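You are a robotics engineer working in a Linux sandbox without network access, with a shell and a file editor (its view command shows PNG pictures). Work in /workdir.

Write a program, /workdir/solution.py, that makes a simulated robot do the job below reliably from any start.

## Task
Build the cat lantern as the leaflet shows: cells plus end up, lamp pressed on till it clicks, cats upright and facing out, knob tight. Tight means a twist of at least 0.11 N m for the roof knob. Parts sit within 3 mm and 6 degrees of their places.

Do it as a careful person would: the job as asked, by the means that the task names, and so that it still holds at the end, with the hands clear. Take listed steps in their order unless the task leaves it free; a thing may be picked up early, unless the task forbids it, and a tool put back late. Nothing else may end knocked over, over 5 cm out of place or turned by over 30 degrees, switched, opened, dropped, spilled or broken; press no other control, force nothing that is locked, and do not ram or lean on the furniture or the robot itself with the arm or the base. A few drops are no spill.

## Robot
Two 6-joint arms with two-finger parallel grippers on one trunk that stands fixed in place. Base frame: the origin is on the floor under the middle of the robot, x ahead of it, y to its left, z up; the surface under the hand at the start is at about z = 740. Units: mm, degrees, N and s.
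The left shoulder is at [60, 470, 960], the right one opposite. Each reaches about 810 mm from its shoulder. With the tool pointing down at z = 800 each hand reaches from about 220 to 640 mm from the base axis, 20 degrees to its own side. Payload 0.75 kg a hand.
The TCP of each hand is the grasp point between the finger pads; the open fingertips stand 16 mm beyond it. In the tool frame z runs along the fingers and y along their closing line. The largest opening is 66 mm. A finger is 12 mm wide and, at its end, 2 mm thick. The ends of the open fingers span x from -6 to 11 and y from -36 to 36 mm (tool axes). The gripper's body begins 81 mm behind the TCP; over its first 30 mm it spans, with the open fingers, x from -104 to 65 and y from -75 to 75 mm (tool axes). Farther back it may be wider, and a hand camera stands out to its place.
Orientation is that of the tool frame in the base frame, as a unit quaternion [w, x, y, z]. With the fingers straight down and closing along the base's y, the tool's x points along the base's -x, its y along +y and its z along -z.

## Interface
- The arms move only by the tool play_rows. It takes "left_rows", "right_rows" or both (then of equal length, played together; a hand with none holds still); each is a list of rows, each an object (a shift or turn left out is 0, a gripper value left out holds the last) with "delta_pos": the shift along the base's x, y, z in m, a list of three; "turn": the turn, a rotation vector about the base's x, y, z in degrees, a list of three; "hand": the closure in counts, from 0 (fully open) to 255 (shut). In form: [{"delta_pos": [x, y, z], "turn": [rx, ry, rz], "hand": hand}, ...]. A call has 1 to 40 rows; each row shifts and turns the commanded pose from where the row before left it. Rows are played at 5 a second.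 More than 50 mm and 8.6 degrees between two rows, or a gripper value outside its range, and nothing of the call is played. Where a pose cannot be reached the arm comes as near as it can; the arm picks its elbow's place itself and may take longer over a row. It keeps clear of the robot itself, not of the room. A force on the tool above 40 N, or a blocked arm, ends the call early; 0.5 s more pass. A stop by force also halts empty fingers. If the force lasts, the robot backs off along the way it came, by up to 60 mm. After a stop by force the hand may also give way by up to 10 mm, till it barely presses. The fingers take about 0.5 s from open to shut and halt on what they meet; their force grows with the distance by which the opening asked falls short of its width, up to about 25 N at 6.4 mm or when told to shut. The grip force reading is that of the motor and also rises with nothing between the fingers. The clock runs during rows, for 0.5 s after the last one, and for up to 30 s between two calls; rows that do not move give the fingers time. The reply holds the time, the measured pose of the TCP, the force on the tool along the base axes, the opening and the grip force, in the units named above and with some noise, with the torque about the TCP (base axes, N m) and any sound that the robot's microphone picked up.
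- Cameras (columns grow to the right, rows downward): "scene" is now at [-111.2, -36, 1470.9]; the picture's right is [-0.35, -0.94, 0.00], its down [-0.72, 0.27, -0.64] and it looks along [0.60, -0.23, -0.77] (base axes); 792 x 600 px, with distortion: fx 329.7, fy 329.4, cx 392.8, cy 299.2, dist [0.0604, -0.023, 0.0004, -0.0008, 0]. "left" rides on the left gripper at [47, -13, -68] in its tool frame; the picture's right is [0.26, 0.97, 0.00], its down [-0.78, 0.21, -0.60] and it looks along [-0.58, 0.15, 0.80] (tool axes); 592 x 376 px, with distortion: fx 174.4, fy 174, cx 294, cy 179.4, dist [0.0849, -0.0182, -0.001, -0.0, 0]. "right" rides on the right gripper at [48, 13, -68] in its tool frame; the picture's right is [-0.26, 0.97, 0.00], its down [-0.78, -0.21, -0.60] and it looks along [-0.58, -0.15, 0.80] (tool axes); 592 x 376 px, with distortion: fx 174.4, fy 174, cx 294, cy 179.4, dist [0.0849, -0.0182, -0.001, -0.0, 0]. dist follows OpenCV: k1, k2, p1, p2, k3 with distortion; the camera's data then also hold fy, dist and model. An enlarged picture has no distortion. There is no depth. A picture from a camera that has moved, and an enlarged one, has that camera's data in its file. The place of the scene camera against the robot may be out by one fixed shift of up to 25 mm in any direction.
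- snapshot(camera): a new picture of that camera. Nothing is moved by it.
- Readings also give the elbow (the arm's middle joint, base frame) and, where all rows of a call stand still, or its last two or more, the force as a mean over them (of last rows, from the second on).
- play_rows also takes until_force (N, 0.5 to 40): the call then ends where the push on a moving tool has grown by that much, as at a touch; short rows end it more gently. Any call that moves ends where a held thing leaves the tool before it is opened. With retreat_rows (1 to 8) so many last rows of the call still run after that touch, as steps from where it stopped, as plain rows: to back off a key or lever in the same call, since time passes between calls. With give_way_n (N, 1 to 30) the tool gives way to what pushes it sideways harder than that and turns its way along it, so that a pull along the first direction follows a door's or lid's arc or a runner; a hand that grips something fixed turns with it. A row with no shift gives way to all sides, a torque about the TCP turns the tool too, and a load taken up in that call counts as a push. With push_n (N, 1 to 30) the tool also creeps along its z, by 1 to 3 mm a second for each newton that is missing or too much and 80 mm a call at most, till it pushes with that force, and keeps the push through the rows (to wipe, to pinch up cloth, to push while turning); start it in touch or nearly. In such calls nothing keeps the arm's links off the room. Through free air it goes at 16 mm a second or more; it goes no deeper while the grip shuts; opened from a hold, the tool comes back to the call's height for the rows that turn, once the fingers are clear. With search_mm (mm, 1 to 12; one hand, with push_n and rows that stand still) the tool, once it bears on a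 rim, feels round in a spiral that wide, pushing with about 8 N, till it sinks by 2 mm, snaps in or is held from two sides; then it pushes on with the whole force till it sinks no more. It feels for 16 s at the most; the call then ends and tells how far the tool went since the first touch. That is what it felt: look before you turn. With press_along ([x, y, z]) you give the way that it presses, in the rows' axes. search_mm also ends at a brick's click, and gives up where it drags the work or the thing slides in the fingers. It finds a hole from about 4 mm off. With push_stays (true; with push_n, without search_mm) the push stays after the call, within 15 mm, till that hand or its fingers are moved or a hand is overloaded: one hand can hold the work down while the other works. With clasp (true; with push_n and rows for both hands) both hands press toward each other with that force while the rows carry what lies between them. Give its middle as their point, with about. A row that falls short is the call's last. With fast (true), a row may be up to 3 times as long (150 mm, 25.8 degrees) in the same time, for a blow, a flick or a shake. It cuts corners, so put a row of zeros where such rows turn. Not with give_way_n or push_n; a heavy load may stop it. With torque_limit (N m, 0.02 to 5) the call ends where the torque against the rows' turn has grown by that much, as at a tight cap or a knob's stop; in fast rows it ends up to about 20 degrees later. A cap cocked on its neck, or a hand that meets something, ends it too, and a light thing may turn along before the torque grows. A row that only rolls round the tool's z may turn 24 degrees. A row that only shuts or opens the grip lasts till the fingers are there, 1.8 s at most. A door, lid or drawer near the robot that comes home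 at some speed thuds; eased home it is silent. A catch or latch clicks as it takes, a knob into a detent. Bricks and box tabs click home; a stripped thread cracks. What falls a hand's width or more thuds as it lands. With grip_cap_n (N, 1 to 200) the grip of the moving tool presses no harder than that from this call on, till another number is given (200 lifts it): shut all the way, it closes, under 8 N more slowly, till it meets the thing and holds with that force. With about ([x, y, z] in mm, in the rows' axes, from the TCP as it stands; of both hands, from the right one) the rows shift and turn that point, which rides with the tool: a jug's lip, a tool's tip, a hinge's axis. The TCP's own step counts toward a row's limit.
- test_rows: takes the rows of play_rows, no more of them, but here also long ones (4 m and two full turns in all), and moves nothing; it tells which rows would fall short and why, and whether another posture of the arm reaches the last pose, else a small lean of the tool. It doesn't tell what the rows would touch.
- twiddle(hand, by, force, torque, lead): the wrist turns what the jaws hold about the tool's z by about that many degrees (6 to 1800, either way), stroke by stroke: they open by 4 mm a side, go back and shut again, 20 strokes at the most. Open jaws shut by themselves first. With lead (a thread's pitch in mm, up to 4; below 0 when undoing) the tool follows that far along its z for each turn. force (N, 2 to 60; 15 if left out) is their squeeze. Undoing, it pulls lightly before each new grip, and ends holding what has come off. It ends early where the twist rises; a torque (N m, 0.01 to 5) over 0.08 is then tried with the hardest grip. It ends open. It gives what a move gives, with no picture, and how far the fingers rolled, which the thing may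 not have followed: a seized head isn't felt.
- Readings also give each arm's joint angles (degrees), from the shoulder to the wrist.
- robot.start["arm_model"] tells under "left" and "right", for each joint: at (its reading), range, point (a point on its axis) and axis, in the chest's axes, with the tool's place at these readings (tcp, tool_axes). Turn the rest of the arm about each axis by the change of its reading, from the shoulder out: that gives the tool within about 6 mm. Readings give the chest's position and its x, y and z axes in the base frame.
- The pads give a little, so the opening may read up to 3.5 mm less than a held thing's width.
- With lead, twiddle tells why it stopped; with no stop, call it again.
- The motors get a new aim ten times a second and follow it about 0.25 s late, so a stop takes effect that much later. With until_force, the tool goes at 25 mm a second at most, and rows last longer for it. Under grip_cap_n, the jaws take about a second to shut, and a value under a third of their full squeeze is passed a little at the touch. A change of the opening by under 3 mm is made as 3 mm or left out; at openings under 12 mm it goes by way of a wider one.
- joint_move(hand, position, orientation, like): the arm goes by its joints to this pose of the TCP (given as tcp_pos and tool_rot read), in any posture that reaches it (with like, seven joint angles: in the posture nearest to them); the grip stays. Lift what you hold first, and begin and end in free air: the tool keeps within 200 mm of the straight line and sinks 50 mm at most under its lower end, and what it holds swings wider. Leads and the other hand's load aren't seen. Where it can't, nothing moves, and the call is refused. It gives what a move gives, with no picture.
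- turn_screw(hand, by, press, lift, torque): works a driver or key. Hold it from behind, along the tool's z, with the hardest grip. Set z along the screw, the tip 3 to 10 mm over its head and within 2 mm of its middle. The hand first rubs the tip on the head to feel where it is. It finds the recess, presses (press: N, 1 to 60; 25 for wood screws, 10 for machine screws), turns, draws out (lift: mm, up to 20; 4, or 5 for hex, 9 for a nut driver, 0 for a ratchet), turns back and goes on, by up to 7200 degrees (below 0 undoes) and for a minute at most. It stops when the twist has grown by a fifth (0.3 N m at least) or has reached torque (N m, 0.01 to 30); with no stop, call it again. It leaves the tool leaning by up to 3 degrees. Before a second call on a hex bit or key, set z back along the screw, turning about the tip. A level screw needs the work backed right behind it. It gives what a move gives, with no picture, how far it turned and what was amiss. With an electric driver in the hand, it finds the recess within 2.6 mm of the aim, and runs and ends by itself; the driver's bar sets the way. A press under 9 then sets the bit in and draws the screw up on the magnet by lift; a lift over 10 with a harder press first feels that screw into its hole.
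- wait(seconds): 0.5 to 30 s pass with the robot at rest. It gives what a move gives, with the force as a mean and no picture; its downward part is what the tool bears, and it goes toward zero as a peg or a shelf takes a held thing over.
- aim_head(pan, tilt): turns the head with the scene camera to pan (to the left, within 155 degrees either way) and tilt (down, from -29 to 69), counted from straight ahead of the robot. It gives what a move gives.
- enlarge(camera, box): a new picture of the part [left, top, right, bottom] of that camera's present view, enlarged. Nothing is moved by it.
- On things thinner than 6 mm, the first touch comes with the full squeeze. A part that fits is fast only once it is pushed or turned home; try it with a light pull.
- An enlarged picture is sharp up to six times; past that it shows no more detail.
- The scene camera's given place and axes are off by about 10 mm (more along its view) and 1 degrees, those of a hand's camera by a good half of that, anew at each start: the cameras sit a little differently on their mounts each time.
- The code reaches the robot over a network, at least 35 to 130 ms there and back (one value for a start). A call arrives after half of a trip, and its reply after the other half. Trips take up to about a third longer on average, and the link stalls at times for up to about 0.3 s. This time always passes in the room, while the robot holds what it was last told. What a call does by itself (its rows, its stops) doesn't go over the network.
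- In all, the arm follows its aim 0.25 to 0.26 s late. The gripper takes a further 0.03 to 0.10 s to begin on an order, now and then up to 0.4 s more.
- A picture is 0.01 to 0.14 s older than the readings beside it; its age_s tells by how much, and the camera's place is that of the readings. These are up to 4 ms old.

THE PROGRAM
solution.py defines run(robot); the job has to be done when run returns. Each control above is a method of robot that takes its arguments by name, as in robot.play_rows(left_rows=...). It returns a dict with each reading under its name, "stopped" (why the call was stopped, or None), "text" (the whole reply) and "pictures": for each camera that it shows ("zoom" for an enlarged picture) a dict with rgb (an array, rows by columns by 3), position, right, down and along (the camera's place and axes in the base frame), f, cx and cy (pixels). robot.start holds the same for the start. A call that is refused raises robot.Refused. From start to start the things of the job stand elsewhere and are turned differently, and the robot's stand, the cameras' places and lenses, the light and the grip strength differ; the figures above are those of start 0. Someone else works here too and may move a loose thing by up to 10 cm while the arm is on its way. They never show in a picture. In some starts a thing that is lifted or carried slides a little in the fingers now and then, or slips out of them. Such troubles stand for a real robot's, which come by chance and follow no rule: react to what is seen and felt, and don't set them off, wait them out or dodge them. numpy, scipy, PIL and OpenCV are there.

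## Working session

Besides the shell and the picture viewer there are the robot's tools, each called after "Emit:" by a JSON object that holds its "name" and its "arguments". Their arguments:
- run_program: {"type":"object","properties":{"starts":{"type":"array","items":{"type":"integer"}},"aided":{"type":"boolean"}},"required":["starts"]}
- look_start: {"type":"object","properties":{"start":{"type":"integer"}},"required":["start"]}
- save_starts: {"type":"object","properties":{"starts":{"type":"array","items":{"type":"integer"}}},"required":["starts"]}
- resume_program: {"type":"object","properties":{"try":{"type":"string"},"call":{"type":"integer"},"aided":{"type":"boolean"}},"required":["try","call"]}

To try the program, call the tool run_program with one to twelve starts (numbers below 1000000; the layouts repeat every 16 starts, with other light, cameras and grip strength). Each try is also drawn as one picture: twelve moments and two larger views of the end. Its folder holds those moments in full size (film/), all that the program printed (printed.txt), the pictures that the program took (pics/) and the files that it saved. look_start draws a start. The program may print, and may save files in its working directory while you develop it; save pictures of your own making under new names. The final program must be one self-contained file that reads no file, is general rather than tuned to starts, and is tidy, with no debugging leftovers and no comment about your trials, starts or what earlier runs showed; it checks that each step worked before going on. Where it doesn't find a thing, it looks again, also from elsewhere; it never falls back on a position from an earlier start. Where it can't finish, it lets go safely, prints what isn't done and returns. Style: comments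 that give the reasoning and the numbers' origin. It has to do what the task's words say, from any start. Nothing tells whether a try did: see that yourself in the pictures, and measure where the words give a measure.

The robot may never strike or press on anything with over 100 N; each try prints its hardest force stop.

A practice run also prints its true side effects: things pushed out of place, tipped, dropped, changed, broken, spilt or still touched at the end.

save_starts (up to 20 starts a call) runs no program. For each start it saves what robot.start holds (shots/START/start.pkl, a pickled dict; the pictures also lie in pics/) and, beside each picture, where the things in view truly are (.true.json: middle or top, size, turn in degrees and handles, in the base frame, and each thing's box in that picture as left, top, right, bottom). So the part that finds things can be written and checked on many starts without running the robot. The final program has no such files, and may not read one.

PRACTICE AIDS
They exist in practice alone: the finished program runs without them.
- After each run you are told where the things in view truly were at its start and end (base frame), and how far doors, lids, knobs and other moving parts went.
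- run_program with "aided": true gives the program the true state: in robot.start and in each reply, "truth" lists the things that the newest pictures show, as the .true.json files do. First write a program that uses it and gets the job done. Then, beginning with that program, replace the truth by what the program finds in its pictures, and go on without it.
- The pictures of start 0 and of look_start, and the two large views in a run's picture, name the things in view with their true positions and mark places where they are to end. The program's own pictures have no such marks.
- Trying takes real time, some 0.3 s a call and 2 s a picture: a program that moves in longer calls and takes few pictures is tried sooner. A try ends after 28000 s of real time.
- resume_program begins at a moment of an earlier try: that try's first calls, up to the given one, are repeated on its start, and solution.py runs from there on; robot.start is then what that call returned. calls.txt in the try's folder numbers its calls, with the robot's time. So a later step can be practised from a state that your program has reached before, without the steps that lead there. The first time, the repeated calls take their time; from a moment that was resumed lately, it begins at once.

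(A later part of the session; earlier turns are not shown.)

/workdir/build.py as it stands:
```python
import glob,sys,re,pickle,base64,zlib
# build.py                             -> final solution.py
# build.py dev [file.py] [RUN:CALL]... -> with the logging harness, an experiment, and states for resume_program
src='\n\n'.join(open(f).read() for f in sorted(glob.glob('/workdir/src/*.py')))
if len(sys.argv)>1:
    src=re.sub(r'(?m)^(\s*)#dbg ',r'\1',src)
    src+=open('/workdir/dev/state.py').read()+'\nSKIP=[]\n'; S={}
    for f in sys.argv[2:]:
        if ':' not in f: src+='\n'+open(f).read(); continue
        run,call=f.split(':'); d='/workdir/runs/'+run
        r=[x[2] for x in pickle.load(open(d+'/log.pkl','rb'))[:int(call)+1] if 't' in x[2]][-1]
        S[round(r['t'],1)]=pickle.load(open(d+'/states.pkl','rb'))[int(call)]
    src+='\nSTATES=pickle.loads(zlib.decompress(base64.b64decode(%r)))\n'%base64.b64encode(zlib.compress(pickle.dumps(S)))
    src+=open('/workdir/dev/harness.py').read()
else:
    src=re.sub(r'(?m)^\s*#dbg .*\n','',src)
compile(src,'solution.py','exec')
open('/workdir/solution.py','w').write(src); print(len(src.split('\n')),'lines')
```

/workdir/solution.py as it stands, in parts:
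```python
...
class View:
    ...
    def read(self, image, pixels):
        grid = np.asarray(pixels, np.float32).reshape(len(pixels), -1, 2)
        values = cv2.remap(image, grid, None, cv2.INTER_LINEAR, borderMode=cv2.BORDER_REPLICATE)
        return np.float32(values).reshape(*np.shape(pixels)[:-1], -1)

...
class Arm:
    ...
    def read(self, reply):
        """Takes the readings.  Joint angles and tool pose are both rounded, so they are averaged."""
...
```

```bash
cd /workdir && cat src/10_geometry.py src/20_shapes.py src/25_gripper.py
```

```text
from contextlib import suppress

import cv2
import numpy as np
from scipy.optimize import linear_sum_assignment
from scipy.spatial import cKDTree
from scipy.spatial.transform import Rotation

# ---------------------------------------------------------------- poses
# A pose is a 4x4 matrix in mm.  A small change of one is a 6-vector in its own
# axes: a shift in mm, then a turn in degrees.

X, Y, Z = np.eye(3)
RAD = np.pi / 180
norm = np.linalg.norm


def unit(v):
    return v / np.maximum(norm(v, axis=-1, keepdims=True), 1e-12)


def turn(vector):
    """The rotation matrix of a rotation vector in degrees."""
    return cv2.Rodrigues(np.asarray(vector, float) * RAD)[0]


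def turn_of(R):
    return Rotation.from_matrix(R[:3, :3]).as_rotvec(degrees=True)


def pose(p=(0, 0, 0), R=np.eye(3)):
    """A pose from a place and axes, or a stack of poses from stacks of them."""
    T = np.zeros(np.broadcast_shapes(np.shape(p)[:-1], R.shape[:-2]) + (4, 4))
    T[..., :3, :3], T[..., :3, 3], T[..., 3, 3] = R, p, 1
    return T


def at(x=0, y=0, z=0, yaw=0):
    return pose((x, y, z), turn(Z * yaw))


def inv(T):
    R = np.swapaxes(T[..., :3, :3], -1, -2)
    return pose(-(R @ T[..., :3, 3:])[..., 0], R)


def carry(T, points):
    return np.asarray(points, float) @ T[:3, :3].T + T[:3, 3]


def nudged(T, change):
    return T @ pose(change[:3], turn(change[3:]))


def change_of(A, B):
    """The change that nudges pose A into pose B."""
    D = inv(A) @ B
    return np.r_[D[:3, 3], turn_of(D)]


def shifted(T, shift):
    return pose(T[..., :3, 3] + shift, T[..., :3, :3])


def spread(shift, angle):
    """The covariance of a pose from its standard deviations in mm and degrees."""
    return np.diag(np.r_[np.ones(3) * shift, np.ones(3) * angle] ** 2)


def transfer(T):
    """The matrix that turns a change of a frame into that of a frame fixed to it at T."""
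    A = np.zeros((6, 6))
    A[:3, :3] = A[3:, 3:] = T[:3, :3].T
    A[:3, 3:] = T[:3, :3].T @ np.cross(np.eye(3), T[:3, 3]).T * RAD
    return A


def heading(angle):
    return np.array([np.cos(angle * RAD), np.sin(angle * RAD), 0])


def bearing(v):
    return np.arctan2(v[1], v[0]) / RAD


def wrapped(angle, period=360):
    return (angle + period / 2) % period - period / 2


def angle_between(a, b):
    return np.arccos(np.clip((unit(a) * unit(b)).sum(-1), -1, 1)) / RAD


# ---------------------------------------------------------------- shapes

class Shape:
    """A surface: triangles with their colours, and the edges that may show in a picture."""

    def __init__(self, triangles, colours, edges, normals, sharp):
        self.triangles, self.colours = triangles, colours
        self.edges, self.normals, self.sharp = edges, normals, sharp
        corners = triangles.reshape(-1, 3)
        self.low, self.high = corners.min(0), corners.max(0)
        self.middle = (self.low + self.high) / 2
        self.radius = norm(corners - self.middle, axis=1).max()

    def moved(self, T):
        return Shape(carry(T, self.triangles), self.colours, carry(T, self.edges),
                     self.normals @ T[:3, :3].T, self.sharp)

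    def around(self, count, phase=0):
        return joined(*(self.moved(at(yaw=phase + k * 360 / count)) for k in range(count)))


def joined(*shapes):
    return Shape(*(np.concatenate([getattr(s, name) for s in shapes])
                   for name in ('triangles', 'colours', 'edges', 'normals', 'sharp')))


def loft(layers, colour):
    """The closed surface through outlines given as (corners, z).

    Corners run anticlockwise; layers go up the outside and down into any hollow.
    colour is one RGB value, or one for each band from the bottom cap to the top cap.
    """
    rings = [np.c_[outline, np.full(len(outline), z)] for outline, z in layers]
    rings = np.array([rings[0] * 0 + rings[0].mean(0), *rings, rings[-1] * 0 + rings[-1].mean(0)])
    ahead = np.roll(rings, -1, axis=1)
    a, b, c, d = rings[:-1], ahead[:-1], ahead[1:], rings[1:]
    normal = unit(np.cross(c - a, d - b))
    paint = np.broadcast_to(np.reshape(colour, (-1, 1, 3)), a.shape).astype(float)
    triangles = np.concatenate([np.stack([a, b, c], 2)[1:], np.stack([a, c, d], 2)[:-1]])
    colours = np.concatenate([paint[1:], paint[:-1]])
    edges = np.concatenate([np.stack([a, b], 2)[1:], np.stack([a, d], 2)[1:-1]]).reshape(-1, 2, 3)
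    normals = np.concatenate([np.stack([normal[:-1], normal[1:]], 2),
                              np.stack([np.roll(normal, 1, axis=1), normal], 2)[1:-1]]).reshape(-1, 2, 3)
    # Faces that meet at over 35 degrees, or differ in colour, show their edge from any side.
    sharp = (normals[:, 0] * normals[:, 1]).sum(1) < np.cos(35 * RAD)
    sharp[:paint[1:, :, 0].size] |= (paint[1:] != paint[:-1]).any(2).ravel()
    return Shape(triangles.reshape(-1, 3, 3), colours.reshape(-1, 3), edges, normals, sharp)


def polygon(count, radius, phase=0):
    return radius * np.array([heading(phase + k * 360 / count)[:2] for k in range(count)])


def slab(x0, x1, y0, y1):
    return np.array([[x1, y1], [x0, y1], [x0, y0], [x1, y0]], float)


def rectangle(x, y):
    return slab(-x / 2, x / 2, -y / 2, y / 2)


def lathe(profile, colour, count=24, phase=0):
    return loft([(polygon(count, r, phase), z) for r, z in profile], colour)


def block(x, y, z0, z1, colour):
    return loft([(rectangle(x, y), z0), (rectangle(x, y), z1)], colour)
# ---------------------------------------------------------------- the kit
# Sizes are measured in enlarged pictures of the parts, to about 0.1 mm.  The board's frame has
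# its origin on the board under the middle of the lantern's base, x away from the robot, z up.

BROWN, GREY, BLACK, WOOD = (165, 100, 58), (70, 65, 65), (42, 29, 18), (227, 200, 148)
CREAM, ORANGE, STEEL, WHITE = (188, 159, 120), (235, 180, 85), (195, 190, 185), (215, 210, 202)
BLUE, GOLD, AMBER, YELLOW = (56, 57, 78), (190, 135, 45), (225, 190, 140), (228, 220, 148)
IVORY, COAL = (240, 235, 226), (63, 57, 53)

BOARD_X, BOARD_Y, TABLE_Z = 135, 369, -14    # half sizes; the table lies one board's thickness lower
CORNER = 54.0                                # from the lantern's middle to a post
SILL = 20.6                                  # height of the sockets and of the sills between them
CUP = 15.5                                   # from the middle to a cell's cup
POST_HOLDERS = [(-7.8 + 55 * i, 122 + 50 * j) for i in range(3) for j in range(2)]
PANEL_RACKS = [(-7.8 + 55 * i, 245 + 80 * j) for i in range(3) for j in range(2)]
CELL_RINGS = [(-88, 245 + 45 * i) for i in range(3)]
FRAME_REST = (66, -170, 9)


def triangle(flat, apex):
    """A triangle with cut corners, one of them toward -x, by its sides' distances from the middle."""
    y = (apex - flat / 2) / np.sin(60 * RAD)
    return np.array([turn(Z * 120 * k) @ [flat, side * y, 0] for k in range(3) for side in (-1, 1)])[:, :2]


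def rib(bevel):
    """The outline of one of a post's three ribs, which lies toward -x between two grooves."""
    radius, groove = 8.5 - bevel, 1.85 + bevel
    lip = np.arcsin(groove / radius) / RAD
    outer = [radius * heading(a) for a in np.linspace(120 + lip, 240 - lip, 5)]
    return np.array(outer + [turn(Z * 240) @ [3.3, -groove, 0], turn(Z * 120) @ [3.3, groove, 0]])[:, :2]


BASE = joined(
    lathe([(69, 0), (69, 7.1), (68, 8)], BROWN, 6, 30),
    block(6, 42, 8, SILL - 0.1, BROWN).moved(at(CORNER * np.cos(30 * RAD))).around(6),
    loft([(triangle(7.25, 9.25), 8), (triangle(7.25, 9.25), SILL), (triangle(4.95, 6.95), SILL),
          (triangle(4.05, 6.05), SILL - 1.2), (triangle(4.05, 6.05), 8.5)], BROWN).moved(at(CORNER)).around(6, 30),
    lathe([(9.47, 8), (9.47, 26.5), (8.4, 26.5), (7.45, 25.5), (7.45, 8.5)], BROWN).moved(at(CUP)).around(3),
    lathe([(4, 8), (4, 65.5), (3, 66.6)], STEEL, 16))
BOARD = joined(
    block(2 * BOARD_X, 2 * BOARD_Y, TABLE_Z, 0, WOOD),
    block(8.8, 27.6, 0, 7.6, GREY).moved(at(63.4)).around(3),
    *(lathe([(10.4, 0), (10.4, 12.6), (8.3, 12.6), (8.3, 0.5)], GREY, 16).moved(at(*p)) for p in CELL_RINGS),
    *(lathe([(9.9, 0), (9.9, 12.5), (7.5, 12.5), (7.5, 0.5)], GREY, 16).moved(at(*p)) for p in POST_HOLDERS),
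    *(loft([(rectangle(10.6, 54.7), 0), (rectangle(10.6, 54.7), 12), (rectangle(4, 47.7), 12),
            (rectangle(4, 47.7), 0.5)], GREY).moved(at(*p)) for p in PANEL_RACKS))
POST = joined(
    loft([(triangle(3, 5), 0), (triangle(3.9, 5.9), 0.9), (triangle(3.9, 5.9), 11.2)], COAL),
    loft([(rib(0), 11.2), (rib(0), 83), (rib(0.9), 84)], COAL).around(3),
    lathe([(3.8, 11.2), (3.8, 84)], COAL, 6, 30),
    lathe([(2.95, 84), (2.95, 89.3), (1.35, 90.9)], COAL, 12))
PANEL = block(3.05, 46.4, 0, 70.4, IVORY)
FRAME = joined(
    block(10, 38.5, 0.8, 7.7, ORANGE).moved(at(CORNER * np.cos(30 * RAD))).around(6),
    lathe([(3.4, 1.3), (4.7, 0), (9.05, 0), (9.05, 8), (4.7, 8), (3.4, 6.7), (3.4, 1.3)], ORANGE, 16)
    .moved(at(CORNER)).around(6, 30))
CELL = lathe([(6.4, 0), (7.07, 0.8), (7.07, 34.25), (7.07, 48.85), (6.55, 49.65), (2.75, 49.65), (2.75, 50.2)],
             [BLUE] * 3 + [WHITE] * 3 + [STEEL] * 2)
LAMP = lathe([(4.2, 8), (4.2, 1.1), (5.3, 0), (23.05, 0), (23.05, 8), (9.95, 8), (9.95, 18), (5, 18.2), (5, 19.6)],
             [WHITE] * 8 + [YELLOW] * 2, 32)
DIFFUSER = lathe([(10.5, 13.6), (10.5, 1), (11.5, 0), (13.57, 0), (13.57, 12.6), (12.5, 15.45), (3, 17.3)], AMBER, 32)
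KNOB = lathe([(4.3, 9), (4.3, 0), (8.65, 0), (8.95, 0.3), (8.95, 10), (13.3, 12.05), (13.3, 22.1), (8.2, 25.9), (3, 26.4)], GOLD)
ROOF = joined(
    loft([(slab(38.2, 40.2, -15, 15), 0), (slab(38.2, 41.4, -15, 15), 2), (slab(38.2, 41.4, -15, 15), 6.8)], BROWN).around(6),
    lathe([(68, 6.8), (68, 9.3), (16.05, 33.5), (16.05, 46.3), (15.1, 47.8)], BROWN, 6, 30),
    lathe([(3.9, 47.8), (3.9, 56.4), (3.3, 57)], STEEL, 12))
# ---------------------------------------------------------------- the robot and the room
# The hand is measured in the scene camera's pictures and given in the tool's frame.

def box(x0, x1, y0, y1, z0, z1):
    return loft([(slab(x0, x1, y0, y1), z0), (slab(x0, x1, y0, y1), z1)], GREY)


def finger(way):
    """A finger whose tip touches y = 0, from sections (z, x from, x to, y from, y to)."""
    sections = [(-78, -15, 21, 7, 32), (-56, -27, 25, 7.4, 33), (-42, -22.8, 20, 6, 27.7), (16, -1.6, 8.5, 0, 1.7)]
    return loft([(slab(x0, x1, *sorted((way * y0, way * y1))), z) for z, x0, x1, y0, y1 in sections], GREY)


FINGERS = [finger(1), finger(-1)]
# The rail, the wrist, the housing and its stalk on the back of the hand, and the hand's camera.
PALMS = {side: joined(box(-20, 22, -75, 75, -111, -75), box(-28, 28, -28, 28, -200, -111),
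                      box(-106, -55, -23, 23, -142, -92), box(-55, -20, -18, 18, -135, -88),
                      box(34, 66, y - 15, y + 15, -92, -60)) for side, y in (('left', -13), ('right', 13))}
LOWER_ARM = box(-42, 42, -34, 34, -300, 22)
PINCH = np.array([3.4, 0, 11])                   # the middle of the pads, 5 mm behind the tips
DECK = box(-150, 180, -620, 620, 700, 835)       # the plate that the arms stand on, in the robot's frame
# The leaflet leans back by 30.5 degrees behind the board.  The wedge holds it wherever it may stand there.
LEAFLET = loft([(slab(0.59 * z, 0.59 * z + 4, -211, 211), z) for z in np.linspace(0, 262, 19)], WHITE)
LEAFLET_REST = (180, 35, TABLE_Z + 1)
WEDGE = loft([(slab(z / 2 - 42, 200, -310, 310), z) for z in range(0, 300, 20)], WHITE)
```

```bash
cd /workdir && cat src/30_vision.py && python build.py && awk 'length>120{print FILENAME": "FNR": "length}' solution.py | wc -l; python -m pyflakes solution.py 2>&1 | head; head -5 solution.py; ls src
```

```text
# ---------------------------------------------------------------- seeing
# Poses are measured by laying the edges of the shapes over those of a picture.

class Frame:
    """An uncertain pose in a parent frame (the board, if none), and the shape that stands there."""

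    def __init__(self, T, cov=None, parent=None, shape=None):
        self.T, self.cov, self.parent, self.shape = T, cov, parent, shape

    def place(self):
        return self.T if self.parent is None else self.parent.place() @ self.T

    def rides_on(self, other):
        return self is other or self.parent is not None and self.parent.rides_on(other)

    def attach(self, parent):
        self.T = self.place() if parent is None else inv(parent.place()) @ self.place()
        self.parent = parent


class View:
    """An enlarged picture (these have no distortion) and the frame of its camera."""

    def __init__(self, picture, camera):
        self.camera, self.covers, self.light = camera, [], np.zeros(3)
        self.f, self.centre = picture['f'], np.array([picture['cx'], picture['cy']])
        smooth = cv2.GaussianBlur(np.asarray(picture['rgb'], np.float32), (0, 0), 0.9)
        self.smooth, self.size = cv2.convertScaleAbs(smooth), np.array(smooth.shape[1::-1])
        # Whole numbers spare memory; the slopes count in sixteenths of a grey level a pixel.
        self.gx, self.gy = (np.int16(np.round(cv2.Sobel(smooth, cv2.CV_32F, k, 1 - k, scale=2))) for k in (1, 0))
        # Most pixels lie on no edge, so the median slope is the camera's grain.
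        self.faint = max(32.0, 2.5 * float(np.median(np.hypot(self.gx[::3, ::3], self.gy[::3, ::3]))))
        self.found = self.distances = None

    def freeze(self, covers):
        """Makes the view fit to keep: notes where its camera and the robot's own parts now are."""
        self.camera = Frame(self.camera.place()) if self.camera.parent else self.camera
        self.covers = [Frame(thing.place(), shape=thing.shape) for thing in covers]
        return self

    def pixels(self, points):
        """Where points given in the camera's axes show."""
        return points[..., :2] / np.maximum(points[..., 2:], 1e-6) * self.f + self.centre

    def project(self, points):
        return self.pixels(carry(inv(self.camera.place()), points))

    def rays(self, pixels):
        flat = (np.asarray(pixels, float) - self.centre) / self.f
        return np.concatenate([flat, np.ones_like(flat[..., :1])], -1)

    def on_level(self, pixels, z):
        """The points at height z that these pixels show."""
        T = self.camera.place()
        way = self.rays(pixels) @ T[:3, :3].T
        return T[:3, 3] + way * ((z - T[2, 3]) / way[..., 2:])

    def inside(self, pixels, border=4):
        return ((pixels > border) & (pixels < self.size - 1 - border)).all(-1)

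    def read(self, image, pixels):
        grid = np.asarray(pixels, np.float32).reshape(len(pixels), -1, 2)
        values = cv2.remap(image, grid, None, cv2.INTER_LINEAR, borderMode=cv2.BORDER_REPLICATE)
        return np.float32(values).reshape(*np.shape(pixels)[:-1], -1)

    def edge_distances(self):
        """For each of 8 directions, every pixel's distance in quarter pixels to the nearest edge that faces that way."""
        if self.distances is None:
            best = np.argmax(np.hypot(self.gx, self.gy), 2)[..., None]
            gx, gy = (np.take_along_axis(g, best, 2)[..., 0] for g in (self.gx, self.gy))
            self.found = cv2.Canny(gx, gy, self.faint, 1.8 * self.faint, L2gradient=True) > 0
            way = np.arctan2(gy, gx) * (8 / np.pi)
            blanks = (np.uint8(~self.found | (np.abs(wrapped(way - k, 8)) > 0.9)) for k in range(8))
            self.distances = np.array([np.uint8(np.minimum(4 * cv2.distanceTransform(blank, cv2.DIST_L2, 3) + 0.5, 255))
                                       for blank in blanks])
        return self.distances

    def surfaces(self, things):
        """The triangles that face the camera within its view, in its axes, and whose they are."""
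        back = inv(self.camera.place())
        low, high = self.rays([[0, 0], self.size])[:, :2]
        found, owners = [np.zeros((0, 3, 3))], [np.zeros((0, 2), int)]
        for k, thing in enumerate(things):
            t = carry(back @ thing.place(), thing.shape.triangles)
            out = (t[..., :2] < low * t[..., 2:]).all(1) | (t[..., :2] > high * t[..., 2:]).all(1)
            keep = np.flatnonzero(~out.any(1))
            keep = keep[(np.cross(t[keep, 0], t[keep, 1]) * t[keep, 2]).sum(1) < 0]
            found.append(t[keep])
            owners.append(np.c_[np.full(len(keep), k), keep])
        return np.concatenate(found), np.concatenate(owners)

    def covered(self, things):
        """A picture that is 1 where these things show."""
        mask = np.zeros(self.size[::-1], np.uint8)
        for corners in self.surfaces(things)[0]:
            kept = []
            for a, b in zip(corners, np.roll(corners, -1, axis=0)):
                kept += [a] if a[2] > 5 else []
                kept += [a + (b - a) * (5 - a[2]) / (b[2] - a[2])] if (a[2] > 5) != (b[2] > 5) else []
            if kept:
                cv2.fillConvexPoly(mask, np.round(self.pixels(np.array(kept))).astype(np.int32), 1)
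        return mask

    def cast(self, triangles, pixels):
        """The depth of the nearest of these triangles at each pixel, and its index (-1 for none)."""
        rays = self.rays(pixels).astype(np.float32)
        sides = np.cross(triangles, np.roll(triangles, -1, axis=1))
        volume = (sides[:, 0] * triangles[:, 2]).sum(1)
        walls = unit(sides).astype(np.float32)
        depth, index = np.full(len(rays), np.inf), np.full(len(rays), -1)
        for start in range(0, len(rays), 1000):
            i, j = np.nonzero(np.logical_and.reduce([rays[start:start + 1000] @ walls[:, k].T <= 0
                                                     for k in range(3)]))
            i += start
            far = volume[j] / np.minimum((rays[i] * sides[j].sum(1)).sum(1), -1e-9)
            order = np.argsort(-far)
            depth[i[order]], index[i[order]] = far[order], j[order]
        return depth, index


class Outline:
    """Points along those edges of some things that a view should show."""

    def __init__(self, view, things, others, most=700, whole=False):
        self.view, self.things = view, things
        back = inv(view.camera.place())
        ends, owner = [], []
        for k, thing in enumerate(things):
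            T, shape = back @ thing.place(), thing.shape
            e = carry(T, shape.edges)
            facing = ((shape.normals @ T[:3, :3].T) * unit(e[:, :1])).sum(2) < 0
            shows = (facing[:, 0] != facing[:, 1]) | (shape.sharp & facing.any(1))
            ends.append(e[shows & (e[..., 2].max(1) > 20)])
            owner.append(np.full(len(ends[-1]), k))
        ends, owner = np.concatenate(ends), np.concatenate(owner)
        # Cut edges short 20 mm before the camera, then space points evenly in the picture.
        for a, b in ((0, 1), (1, 0)):
            near = ends[:, a, 2] < 20
            part = (20 - ends[near, a, 2:]) / (ends[near, b, 2:] - ends[near, a, 2:])
            ends[near, a] += part * (ends[near, b] - ends[near, a])
        px = view.pixels(ends)
        length = norm(px[:, 1] - px[:, 0], axis=1)
        length[(px < 0).all(1).any(1) | (px > view.size).all(1).any(1)] = 0
        total = np.cumsum(length)
        along = np.arange(2, total[-1] if len(total) else 0, 4.0)
        edge = np.searchsorted(total, along)
        part = (1 - (total[edge] - along) / length[edge])[:, None]
        pixels = px[edge, 0] * (1 - part) + px[edge, 1] * part
        keep = np.flatnonzero(view.inside(pixels, 6))
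        keep = keep[::1 + len(keep) // (2 * most)]
        edge, part, pixels = edge[keep], part[keep], pixels[keep]
        depth = 1 / ((1 - part[:, 0]) / ends[edge, 0, 2] + part[:, 0] / ends[edge, 1, 2])
        solid = things if whole else things + [t for t in others if t not in things] + view.covers
        front = view.cast(view.surfaces(solid)[0], pixels)[0]
        keep = np.flatnonzero(front > depth - 0.3)
        edge = edge[keep]
        self.pixels, self.owner = pixels[keep], owner[edge]
        self.points = view.rays(self.pixels) * depth[keep, None]
        self.normal = unit(px[edge, 1] - px[edge, 0]) @ [[0, 1], [-1, 0]]
        # An edge is found to about 0.4 pixel, and the shapes are true to about 0.1 mm.
        self.noise = np.hypot(0.4, 0.1 * view.f / depth[keep])

    def motion(self, free):
        """How each point moves in the picture with a change of the free frames: points x 2 x 6n."""
        view, p = self.view, self.points
        lens = np.zeros((len(p), 2, 3))
        lens[:, 0, 0] = lens[:, 1, 1] = view.f / p[:, 2]
        lens[:, :, 2] = -view.f * p[:, :2] / p[:, 2:] ** 2
        columns = []
        for frame in free:
            T = inv(view.camera.place()) @ frame.place()
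            sign = np.array([int(t.rides_on(frame)) for t in self.things]) - view.camera.rides_on(frame)
            swing = np.cross(T[:3, :3].T, (p - T[:3, 3])[:, None]).transpose(0, 2, 1) * RAD
            columns.append(np.concatenate([lens @ T[:3, :3], lens @ swing], 2) * sign[self.owner, None, None])
        return np.concatenate(columns, 2)

    def candidates(self, reach):
        """The three clearest edges across each point: their offsets in pixels and their weights."""
        view, steps = self.view, np.arange(-reach - 1, reach + 2)
        spots = self.pixels[:, None] + steps[:, None] * self.normal[:, None]
        n, gx, gy = self.normal[:, None, None], view.read(view.gx, spots), view.read(view.gy, spots)
        slope = (gx * n[..., 0] + gy * n[..., 1]) / 1.5
        across = norm(slope, axis=2)[:, 1:-1]
        aslant = norm(gx * n[..., 1] - gy * n[..., 0], axis=2)[:, 1:-1] / 1.5
        # The lens blurs light, which goes about as the square of the grey level; so the edge is
        # where that square is steepest.  The grey level itself is steepest nearer the dark side.
        steep = norm(slope * (view.read(view.smooth, spots) + 10), axis=2)
        a, b, c = steep[:, :-2], steep[:, 1:-1], steep[:, 2:]
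        peak = (b > a) & (b >= c) & (across > view.faint) & (aslant < 0.6 * across)
        offset = steps[1:-1] + 0.5 * (a - c) / np.minimum(a - 2 * b + c, -1e-6) * peak
        weight = peak * across / (across + 3 * view.faint)
        best = np.argsort(-weight, 1)[:, :3]
        return np.take_along_axis(offset, best, 1), np.take_along_axis(weight, best, 1)

    def agreement(self):
        """Which points have an edge of the picture right under them."""
        if not len(self.pixels):
            return np.zeros(0, bool)
        offset, weight = self.candidates(4)
        return ((weight > 0) & (np.abs(offset) < 0.8 + 1.5 * self.noise[:, None])).any(1)


def block_diagonal(blocks):
    M = np.zeros((6 * len(blocks),) * 2)
    for k, b in enumerate(blocks):
        M[6 * k:6 * k + 6, 6 * k:6 * k + 6] = b
    return M


def search(outlines, free, cov):
    """The change, within the reach of cov, that brings the outlines nearest to edges of the pictures.

    Many guesses are scored, and the best ones bred, while the tolerated distance shrinks.
    """
    random = np.random.default_rng(0)
    root = np.linalg.cholesky(cov)
    picks = [slice(None, None, 1 + len(o.pixels) // 220) for o in outlines]
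    moves = [o.motion(free)[pick] @ root for o, pick in zip(outlines, picks)]
    flat = np.concatenate(moves).reshape(-1, len(cov))
    power, axes = np.linalg.eigh(flat.T @ flat / len(flat))
    swing = np.sqrt(np.maximum(power, 1e-9))
    tolerance = 1.5
    while np.prod(np.maximum(1, 2.5 * swing / tolerance)) > 3000:
        tolerance *= 1.15
    guesses = random.standard_normal((4000, len(cov))) * 1.25 * (swing > 0.3 * tolerance)
    guesses[0] = 0
    while True:
        score = -0.004 * (guesses ** 2).sum(1)
        for o, pick, move in zip(outlines, picks, moves):
            distances = o.view.edge_distances()
            way = np.round(np.arctan2(o.normal[pick, 1], o.normal[pick, 0]) * 8 / np.pi).astype(int) % 8
            u, v = (np.clip(np.float32(guesses) @ np.float32(move[:, k] @ axes).T + o.pixels[pick, k] + 0.5,
                            0, o.view.size[k] - 1).astype(np.int32) for k in (0, 1))
            near = distances[way, v, u] / np.float32(4 * tolerance)
            score += (1 / (1 + near * near)).sum(1) / (len(flat) / 2)
        best = guesses[np.argsort(-score)[:50]]
        if tolerance <= 1.5:
            return root @ axes @ best[0]
        jitter = np.minimum(0.7 * tolerance / swing, 0.4)
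        guesses = np.r_[best, np.repeat(best, 24, 0) + random.standard_normal((1200, len(cov))) * jitter]
        tolerance = max(1.5, 0.7 * tolerance)


def fit(views, things, free, others, wide=True):
    """Moves the free frames till the things lie on the pictures' edges, within their covariances.

    Returns the share of the outline that agrees, the number of its points and the new covariances.
    """
    first = [frame.T for frame in free]
    cov = block_diagonal([frame.cov for frame in free])
    prior = np.linalg.inv(cov)
    information = prior
    for reach in ((0,) if wide else ()) + (6, 3):
        outlines = [o for o in (Outline(view, things, others) for view in views) if len(o.pixels) > 5]
        if not outlines:
            return 0.0, 0, [frame.cov for frame in free]
        if reach == 0:
            step = search(outlines, free, cov)
        else:
            J = np.concatenate([(o.motion(free) * o.normal[..., None]).sum(1) for o in outlines])
            offset, weight = (np.concatenate(c) for c in zip(*(o.candidates(reach) for o in outlines)))
            noise = np.concatenate([o.noise for o in outlines])[:, None]
            gone = np.concatenate([change_of(T, frame.T) for T, frame in zip(first, free)])
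            step = np.zeros(len(cov))
            for slack in np.geomspace(reach / 2.5, reach / 8, 7):
                miss = offset - (J @ step)[:, None]
                like = weight * np.exp(-0.5 * miss ** 2 / (slack ** 2 + noise ** 2))
                # Neighbouring points err alike, so about eight of them count as one.
                share = like / (like.sum(1, keepdims=True) + 0.15) / noise ** 2 / 8
                information = prior + (J * share.sum(1)[:, None]).T @ J
                step = np.linalg.solve(information, J.T @ (share * offset).sum(1) - prior @ gone)
        for k, frame in enumerate(free):
            frame.T = nudged(frame.T, step[6 * k:6 * k + 6])
    agree = ((weight > 0) & (np.abs(offset - (J @ step)[:, None]) < 0.6 + 1.5 * noise)).any(1)
    after = np.linalg.inv(information)
    return agree.mean(), len(agree), [after[k:k + 6, k:k + 6] for k in range(0, len(after), 6)]
2415 lines
21
python3.13: No module named pyflakes
from contextlib import suppress

import cv2
import numpy as np
from scipy.optimize import linear_sum_assignment
10_geometry.py
20_shapes.py
25_gripper.py
30_vision.py
35_plan_view.py
40_arm.py
45_hand.py
50_room.py
52_parts.py
55_finding.py
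60_bench.py
65_planning.py
70_building.py
```

```bash
cd /workdir && cat dev/harness.py; cat endsheet.py; cat lg.sh
```

```text
# ---- dev harness (not part of the final program)
import resource, pickle, time, builtins, traceback, sys
np.set_printoptions(precision=2,suppress=True,linewidth=200)
_T0=time.time(); _LIMIT=8400
ALL=[]; _OUT=[]; _LOG=[]; _STATE={'t':0,'n':0,'pic':0}
def dbg(*a):
    _OUT.append('%6.1f #%d '%(_STATE['t'],_STATE['n'])+' '.join(('%.2f'%x if isinstance(x,(float,np.floating)) else str(x)) for x in a))
    with open('out.txt','a') as f: f.write(_OUT[-1]+'\n')
def overlay(v,things,others=(),title=''):
    im=v.smooth.copy()
    if things:
        o=Outline(v,list(things),list(others),most=1500); ok=o.agreement()
        for q,a in zip(o.pixels,ok): cv2.circle(im,tuple(np.round(q*8).astype(int)),5,(0,255,0) if a else (255,0,255),-1,cv2.LINE_AA,3)
    cv2.putText(im,title,(3,14),0,.5,(0,255,255),1)
    return im
def keep(v,things,others=(),title=''):
    _STATE['pic']+=1
    cv2.imwrite('o%04d_%d.jpg'%(_STATE['n'],_STATE['pic']),overlay(v,things,others,'#%d %s'%(_STATE['n'],title))[...,::-1],[1,88])
class Spy:
    def __init__(s,r):
        s._r=r; s.start=r.start; s.Refused=r.Refused; s.state=None
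        if r.start.get('t',0)>0:
            s.state=STATES[min(STATES,key=lambda t:abs(t-r.start['t']))]; s.start=fat(s.state['start'])
        _LOG.append(('start',{},s.start))
    def __getattr__(s,n):
        f=getattr(s._r,n)
        def g(**k):
            if time.time()-_T0>_LIMIT: raise TimeoutError('dev limit')
            r=f(**k); _STATE['n']+=1; _STATE['t']=r.get('t',_STATE['t'])
            c={a:b for a,b in r.items() if a!='pictures'}
            c['pictures']={a:{x:y for x,y in p.items() if x!='rgb'} for a,p in r.get('pictures',{}).items()}
            _LOG.append((n,k,c))
            extra=[x for x in r['text'].split('\n') if x.split(':')[0] not in r and 'joints allow' not in x and x.strip()]
            if n not in('enlarge','snapshot') and(r.get('stopped') or extra): dbg('   reply',n,r.get('stopped'),extra)
            return r
        return g
_SAVED={}
def mark(b): dbg('  mem',resource.getrusage(0).ru_maxrss//1024); _SAVED[_STATE['n']]=dump_state(b); pickle.dump(_SAVED,open('states.pkl','wb'))
_survey=Builder.survey
def survey(self):
    if self.bench.robot.state: load_state(self.bench,self.bench.robot.state)
    else: _survey(self)
Builder.survey=survey
_run=run
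def run(robot):
    t=time.time(); c=time.process_time()
    try: _run(Spy(robot))
    except Exception: dbg(traceback.format_exc())
    finally:
        pickle.dump(_LOG,open('log.pkl','wb'))
        dbg('END real %.0f cpu %.0f'%(time.time()-t,time.process_time()-c))
        builtins.print(_OUT[-1][:100]+"".join(x[-300:] for x in _OUT if "Traceback" in x))
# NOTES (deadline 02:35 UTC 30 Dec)
Leaflet order: base(already in nest), 3 cells, lamp (click), diffuser, 6 posts (keyed), 6 panels (cat out), top frame, roof, knob.
shots/N (0..15) saved starts; show_truth.py prints them. mont.py out cols scale files = montage.
Truth lists max 16 things in view. Lying cells: layouts 1,2,3,7,8,9,11,14; diffuser upside down: 1, on side: 3; knob lying: 4; cells unseen at start: 4, 11.
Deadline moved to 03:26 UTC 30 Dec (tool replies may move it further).
Sim cost: ~0.55 s real per sim s, pic 0.4-0.8 s, starts run one after another (+10 s each). run_program output is long: keep prints short (read printed.txt instead).
Hidden cells in 4, 11 stand behind the last panel row. Arm = ViperX300 (ALOHA2): L 305.85/300/199.7. Unreachable row => commanded pose is reset to what was reached.
post00 (nearest/rightmost post) per layout: 0:(382,42) 1:(482,-8) 2:(482,42) 3:(432,92) 4:(482,42) 5:(382,-58) 6:(482,-8) 7:(432,-108) 8:(432,42) 9:(382,-58) 10:(382,92) 11:(432,-8) 12:(432,92) 13:(432,-8) 14:(482,-58) 15:(432,92)
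=> tilted grasps and hand-to-hand passing are needed (panels out of right arm's reach, lantern partly out of left's).
dev/k.py = exploration helper (B, goq, fk, ik, tool(az,tilt,roll), zoom). runs/004_start5 = close-ups of base, posts, frame, roof, panel (log.pkl has pics).
Joint readings: right = my q; left = my q with joints 1,4,6 negated. Posts: 3-fold symmetric, roundish, 3 grooves, conical pin on top; sockets truncated triangles.
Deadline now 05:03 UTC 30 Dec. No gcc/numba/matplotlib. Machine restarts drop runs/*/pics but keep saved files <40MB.
Plan: src/*.py concatenated by build.py into solution.py. World frame = lantern base centre on board top. Model-based edge fitting (meshes), online arm calibration.
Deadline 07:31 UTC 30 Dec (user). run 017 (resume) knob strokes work
run 018 (32..46 subset): 32,39,40,42 BUILT; 36 knob blocked; 7 of 12 'simulator could not run' (died in search step; memory?). 5 parallel = 87 min. used starts 32-37,39,40,42,43,45,46
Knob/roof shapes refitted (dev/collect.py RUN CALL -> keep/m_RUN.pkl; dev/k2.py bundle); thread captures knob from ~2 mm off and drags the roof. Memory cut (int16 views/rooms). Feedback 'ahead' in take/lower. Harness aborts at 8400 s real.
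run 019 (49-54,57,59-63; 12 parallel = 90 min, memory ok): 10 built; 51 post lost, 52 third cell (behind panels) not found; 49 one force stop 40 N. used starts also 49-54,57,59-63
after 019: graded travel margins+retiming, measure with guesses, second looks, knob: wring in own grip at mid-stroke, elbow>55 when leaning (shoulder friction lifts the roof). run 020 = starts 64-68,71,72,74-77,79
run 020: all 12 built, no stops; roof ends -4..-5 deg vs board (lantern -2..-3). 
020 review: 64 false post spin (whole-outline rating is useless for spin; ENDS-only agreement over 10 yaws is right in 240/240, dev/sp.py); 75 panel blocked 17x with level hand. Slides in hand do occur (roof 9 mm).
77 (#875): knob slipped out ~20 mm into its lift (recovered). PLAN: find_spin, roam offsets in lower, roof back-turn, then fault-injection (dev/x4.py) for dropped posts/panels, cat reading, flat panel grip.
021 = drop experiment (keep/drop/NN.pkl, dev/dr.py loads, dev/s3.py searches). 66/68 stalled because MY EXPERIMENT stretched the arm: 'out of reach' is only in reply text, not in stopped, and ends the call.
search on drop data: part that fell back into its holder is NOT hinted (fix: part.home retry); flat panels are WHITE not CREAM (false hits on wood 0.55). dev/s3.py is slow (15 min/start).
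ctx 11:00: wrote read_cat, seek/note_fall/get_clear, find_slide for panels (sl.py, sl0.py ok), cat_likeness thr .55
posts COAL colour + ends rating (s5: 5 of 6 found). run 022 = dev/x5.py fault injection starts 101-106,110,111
import sys,glob,cv2,numpy as np,pickle
# endsheet.py RUNPREFIX : last pictures of every run
ims=[]
for d in sorted(glob.glob('runs/'+sys.argv[1]+'_start*')):
    fs=sorted(glob.glob(d+'/o*.jpg'),key=lambda f:int(f.split('_')[-1][:-4]))[-2:]
    for f in fs:
        im=cv2.imread(f); im=cv2.resize(im,(int(im.shape[1]*240/im.shape[0]),240)); im=np.pad(im,((0,0),(0,max(0,380-im.shape[1])),(0,0)))[:,:380].copy()
        cv2.putText(im,d.split('start')[1],(3,230),0,.7,(0,0,255),2); ims.append(im)
while len(ims)%4: ims.append(ims[0]*0)
cv2.imwrite('pics/end.png',np.vstack([np.hstack(ims[k:k+4]) for k in range(0,len(ims),4)]))
#!/bin/bash
# lg.sh RUN [from to] : compact log
grep -v -E "  tool |travel|reached|  cal |surprise|  board " runs/$1*/out.txt | awk -v a=${2:-0} -v b=${3:-99999} '{n=substr($2,2)+0; if(n>=a&&n<=b)print}' | sed -E 's/ +/ /g; s/\[ /[/g' | cut -c1-170
```

```bash
cd /workdir && awk 'length>120{print FNR": "length": "$0}' solution.py; python - <<'EOF'
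import ast,re,collections
s=open('/workdir/solution.py').read(); t=ast.parse(s)
defs=[]
for n in ast.walk(t):
    if isinstance(n,(ast.FunctionDef,ast.ClassDef)): defs.append(n.name)
    if isinstance(n,ast.Name) and isinstance(n.ctx,ast.Store): defs.append(n.id)
    if isinstance(n,ast.Attribute) and isinstance(n.ctx,ast.Store): defs.append(n.attr)
    if isinstance(n,ast.arg): defs.append(n.arg)
used=collections.Counter()
for n in ast.walk(t):
    if isinstance(n,ast.Name) and isinstance(n.ctx,ast.Load): used[n.id]+=1
    if isinstance(n,ast.Attribute) and isinstance(n.ctx,ast.Load): used[n.attr]+=1
print('unused',sorted({d for d in defs if not used[d]}))
# per-function unused locals/args
for f in ast.walk(t):
    if isinstance(f,ast.FunctionDef):
        st={n.id for n in ast.walk(f) if isinstance(n,ast.Name) and isinstance(n.ctx,ast.Store)}|{a.arg for a in f.args.args}
        ld={n.id for n in ast.walk(f) if isinstance(n,ast.Name) and isinstance(n.ctx,ast.Load)}
        u=st-ld-{'_','self'}
        if u: print(f.name,u)
import builtins
names={n.id for n in ast.walk(t) if isinstance(n,ast.Name) and isinstance(n.ctx,ast.Load)}
print('undefined',names-set(defs)-set(dir(builtins))-{'np','cv2','suppress','linear_sum_assignment','cKDTree','Rotation'})
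print([f.name for f in ast.walk(t) if isinstance(f,ast.FunctionDef) and not ast.get_docstring(f)])
EOF
```

```text
225: 129: KNOB = lathe([(4.3, 9), (4.3, 0), (8.65, 0), (8.95, 0.3), (8.95, 10), (13.3, 12.05), (13.3, 22.1), (8.2, 25.9), (3, 26.4)], GOLD)
227: 126:     loft([(slab(38.2, 40.2, -15, 15), 0), (slab(38.2, 41.4, -15, 15), 2), (slab(38.2, 41.4, -15, 15), 6.8)], BROWN).around(6),
325: 121:         """For each of 8 directions, every pixel's distance in quarter pixels to the nearest edge that faces that way."""
928: 122:         triangles = triangles[np.cross(triangles[:, 1] - triangles[:, 0], triangles[:, 2] - triangles[:, 0])[:, 2] > 1e-6]
1078: 123:     sizes = [v.f / carry(inv(v.camera.place()), part.middle())[2] * v.inside(v.project(part.middle()), -10) for v in views]
1230: 121:     """The share of the edges at the ends of a post or panel that the views bear out.  The rest looks alike all along."""
1377: 122:         bodies = [(poses, np.concatenate([tips[::3], roots, *load]), 4), (poses, palm, 6), (forearms, FOREARM_POINTS, 10)]
1449: 127:         tries = [Frame(at(*LEAFLET_REST) @ at(y=y), spread((20, 25, 0.3), (0.1, 0.5, 6)), shape=LEAFLET) for y in (-60, 0, 60)]
1462: 122:             good = (room_in_joints(arm.joints(poses)) > 0) & self.room().takes_hand(poses, arm.side, WIDEST, (60, 60, 60))
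1577: 124:                 views += self.near_view(arm, point, [point + Z * 220 + home * k for k in (0, 50, 100, 160)], (125, 125, 20))
1753: 122:     return effort(arm, room, part.T @ kind.turns @ kind.grips[:, None], kind.widths[:, None], moves) + kind.costs[:, None]
1757: 121:     return [(rise, 0, False), ((rise + drop) / 2, 0, False), (drop, 0, True), (drop, BACK / 2, True), (drop, BACK, True)]
1800: 124:         self.onward = [RELAY + min((pick_efforts(arm, room, Part(kind, spot)).min(1) + direct[arm]).min() for arm in direct)
1855: 121:                                 (0, grips[k] @ at(z=-15), opened(held)), (1, shifted(grips[k], 15 * grip[:3, 2]), held)):
1930: 125:         return gain - angle_between(T[:3, 2], -Z) / 4 - (strain(arm, path[0]) + strain(arm, arm.joints(T @ at(z=-BACK)))) / 4
2098: 126:             view, others = bench.look(None, carry(panel.place(), panel.points)), [t for t in bench.solids() if t is not panel]
2107: 123:         found = [p for p in self.bench.parts if p.kind is kind.bearer and norm((p.seat - seat)[:2, 3]) < kind.shape.radius]
2117: 121:             """The pictures may be off by a millimetre; so after two vain touches the aim goes round at that distance."""
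2134: 121:             self.measure_held(arm, part, self.guides(kind, seat), np.r_[lowest, around(carry(seat, Z * kind.entry), 16)])
2217: 125:         costs = np.array([effort(arm, bench.room([lamp]), poses, 16, [(0, 0, True), (0, BACK, True)]) for arm in bench.arms])
2395: 139:                 spots = np.array([spot @ at(yaw=yaw) for spot in parking(bench, part.kind) for yaw in range(0, 360, 15)]).reshape(-1, 4, 4)
unused ['UPRIGHT', '_', 'run']
register {'count'}
undefined set()
['unit', 'turn_of', 'at', 'inv', 'carry', 'nudged', 'shifted', 'heading', 'bearing', 'wrapped', 'angle_between', 'joined', 'polygon', 'slab', 'rectangle', 'lathe', 'block', 'box', 'block_diagonal', 'room_in_joints', 'quaternion_pose', 'camera_pose', 'hues', 'overlap', 'letting_down', 'run', '__init__', 'moved', 'around', '__init__', 'place', 'rides_on', 'attach', '__init__', 'project', 'rays', 'inside', 'read', '__init__', '__init__', 'reading', 'update', 'base', 'joints', 'tool_doubt', '__init__', '__init__', '__init__', 'middle', '__init__', 'other', 'solids', 'room', 'rest', 'covers', 'known', '__init__', 'merit', '__init__', '__init__', 'check_held', 'measure_held', 'pick', 'let_go', 'hand_over', 'clicked', 'survey', 'build', 'moved', 'hidden', 'is_new', 'agreement', 'reached']
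```

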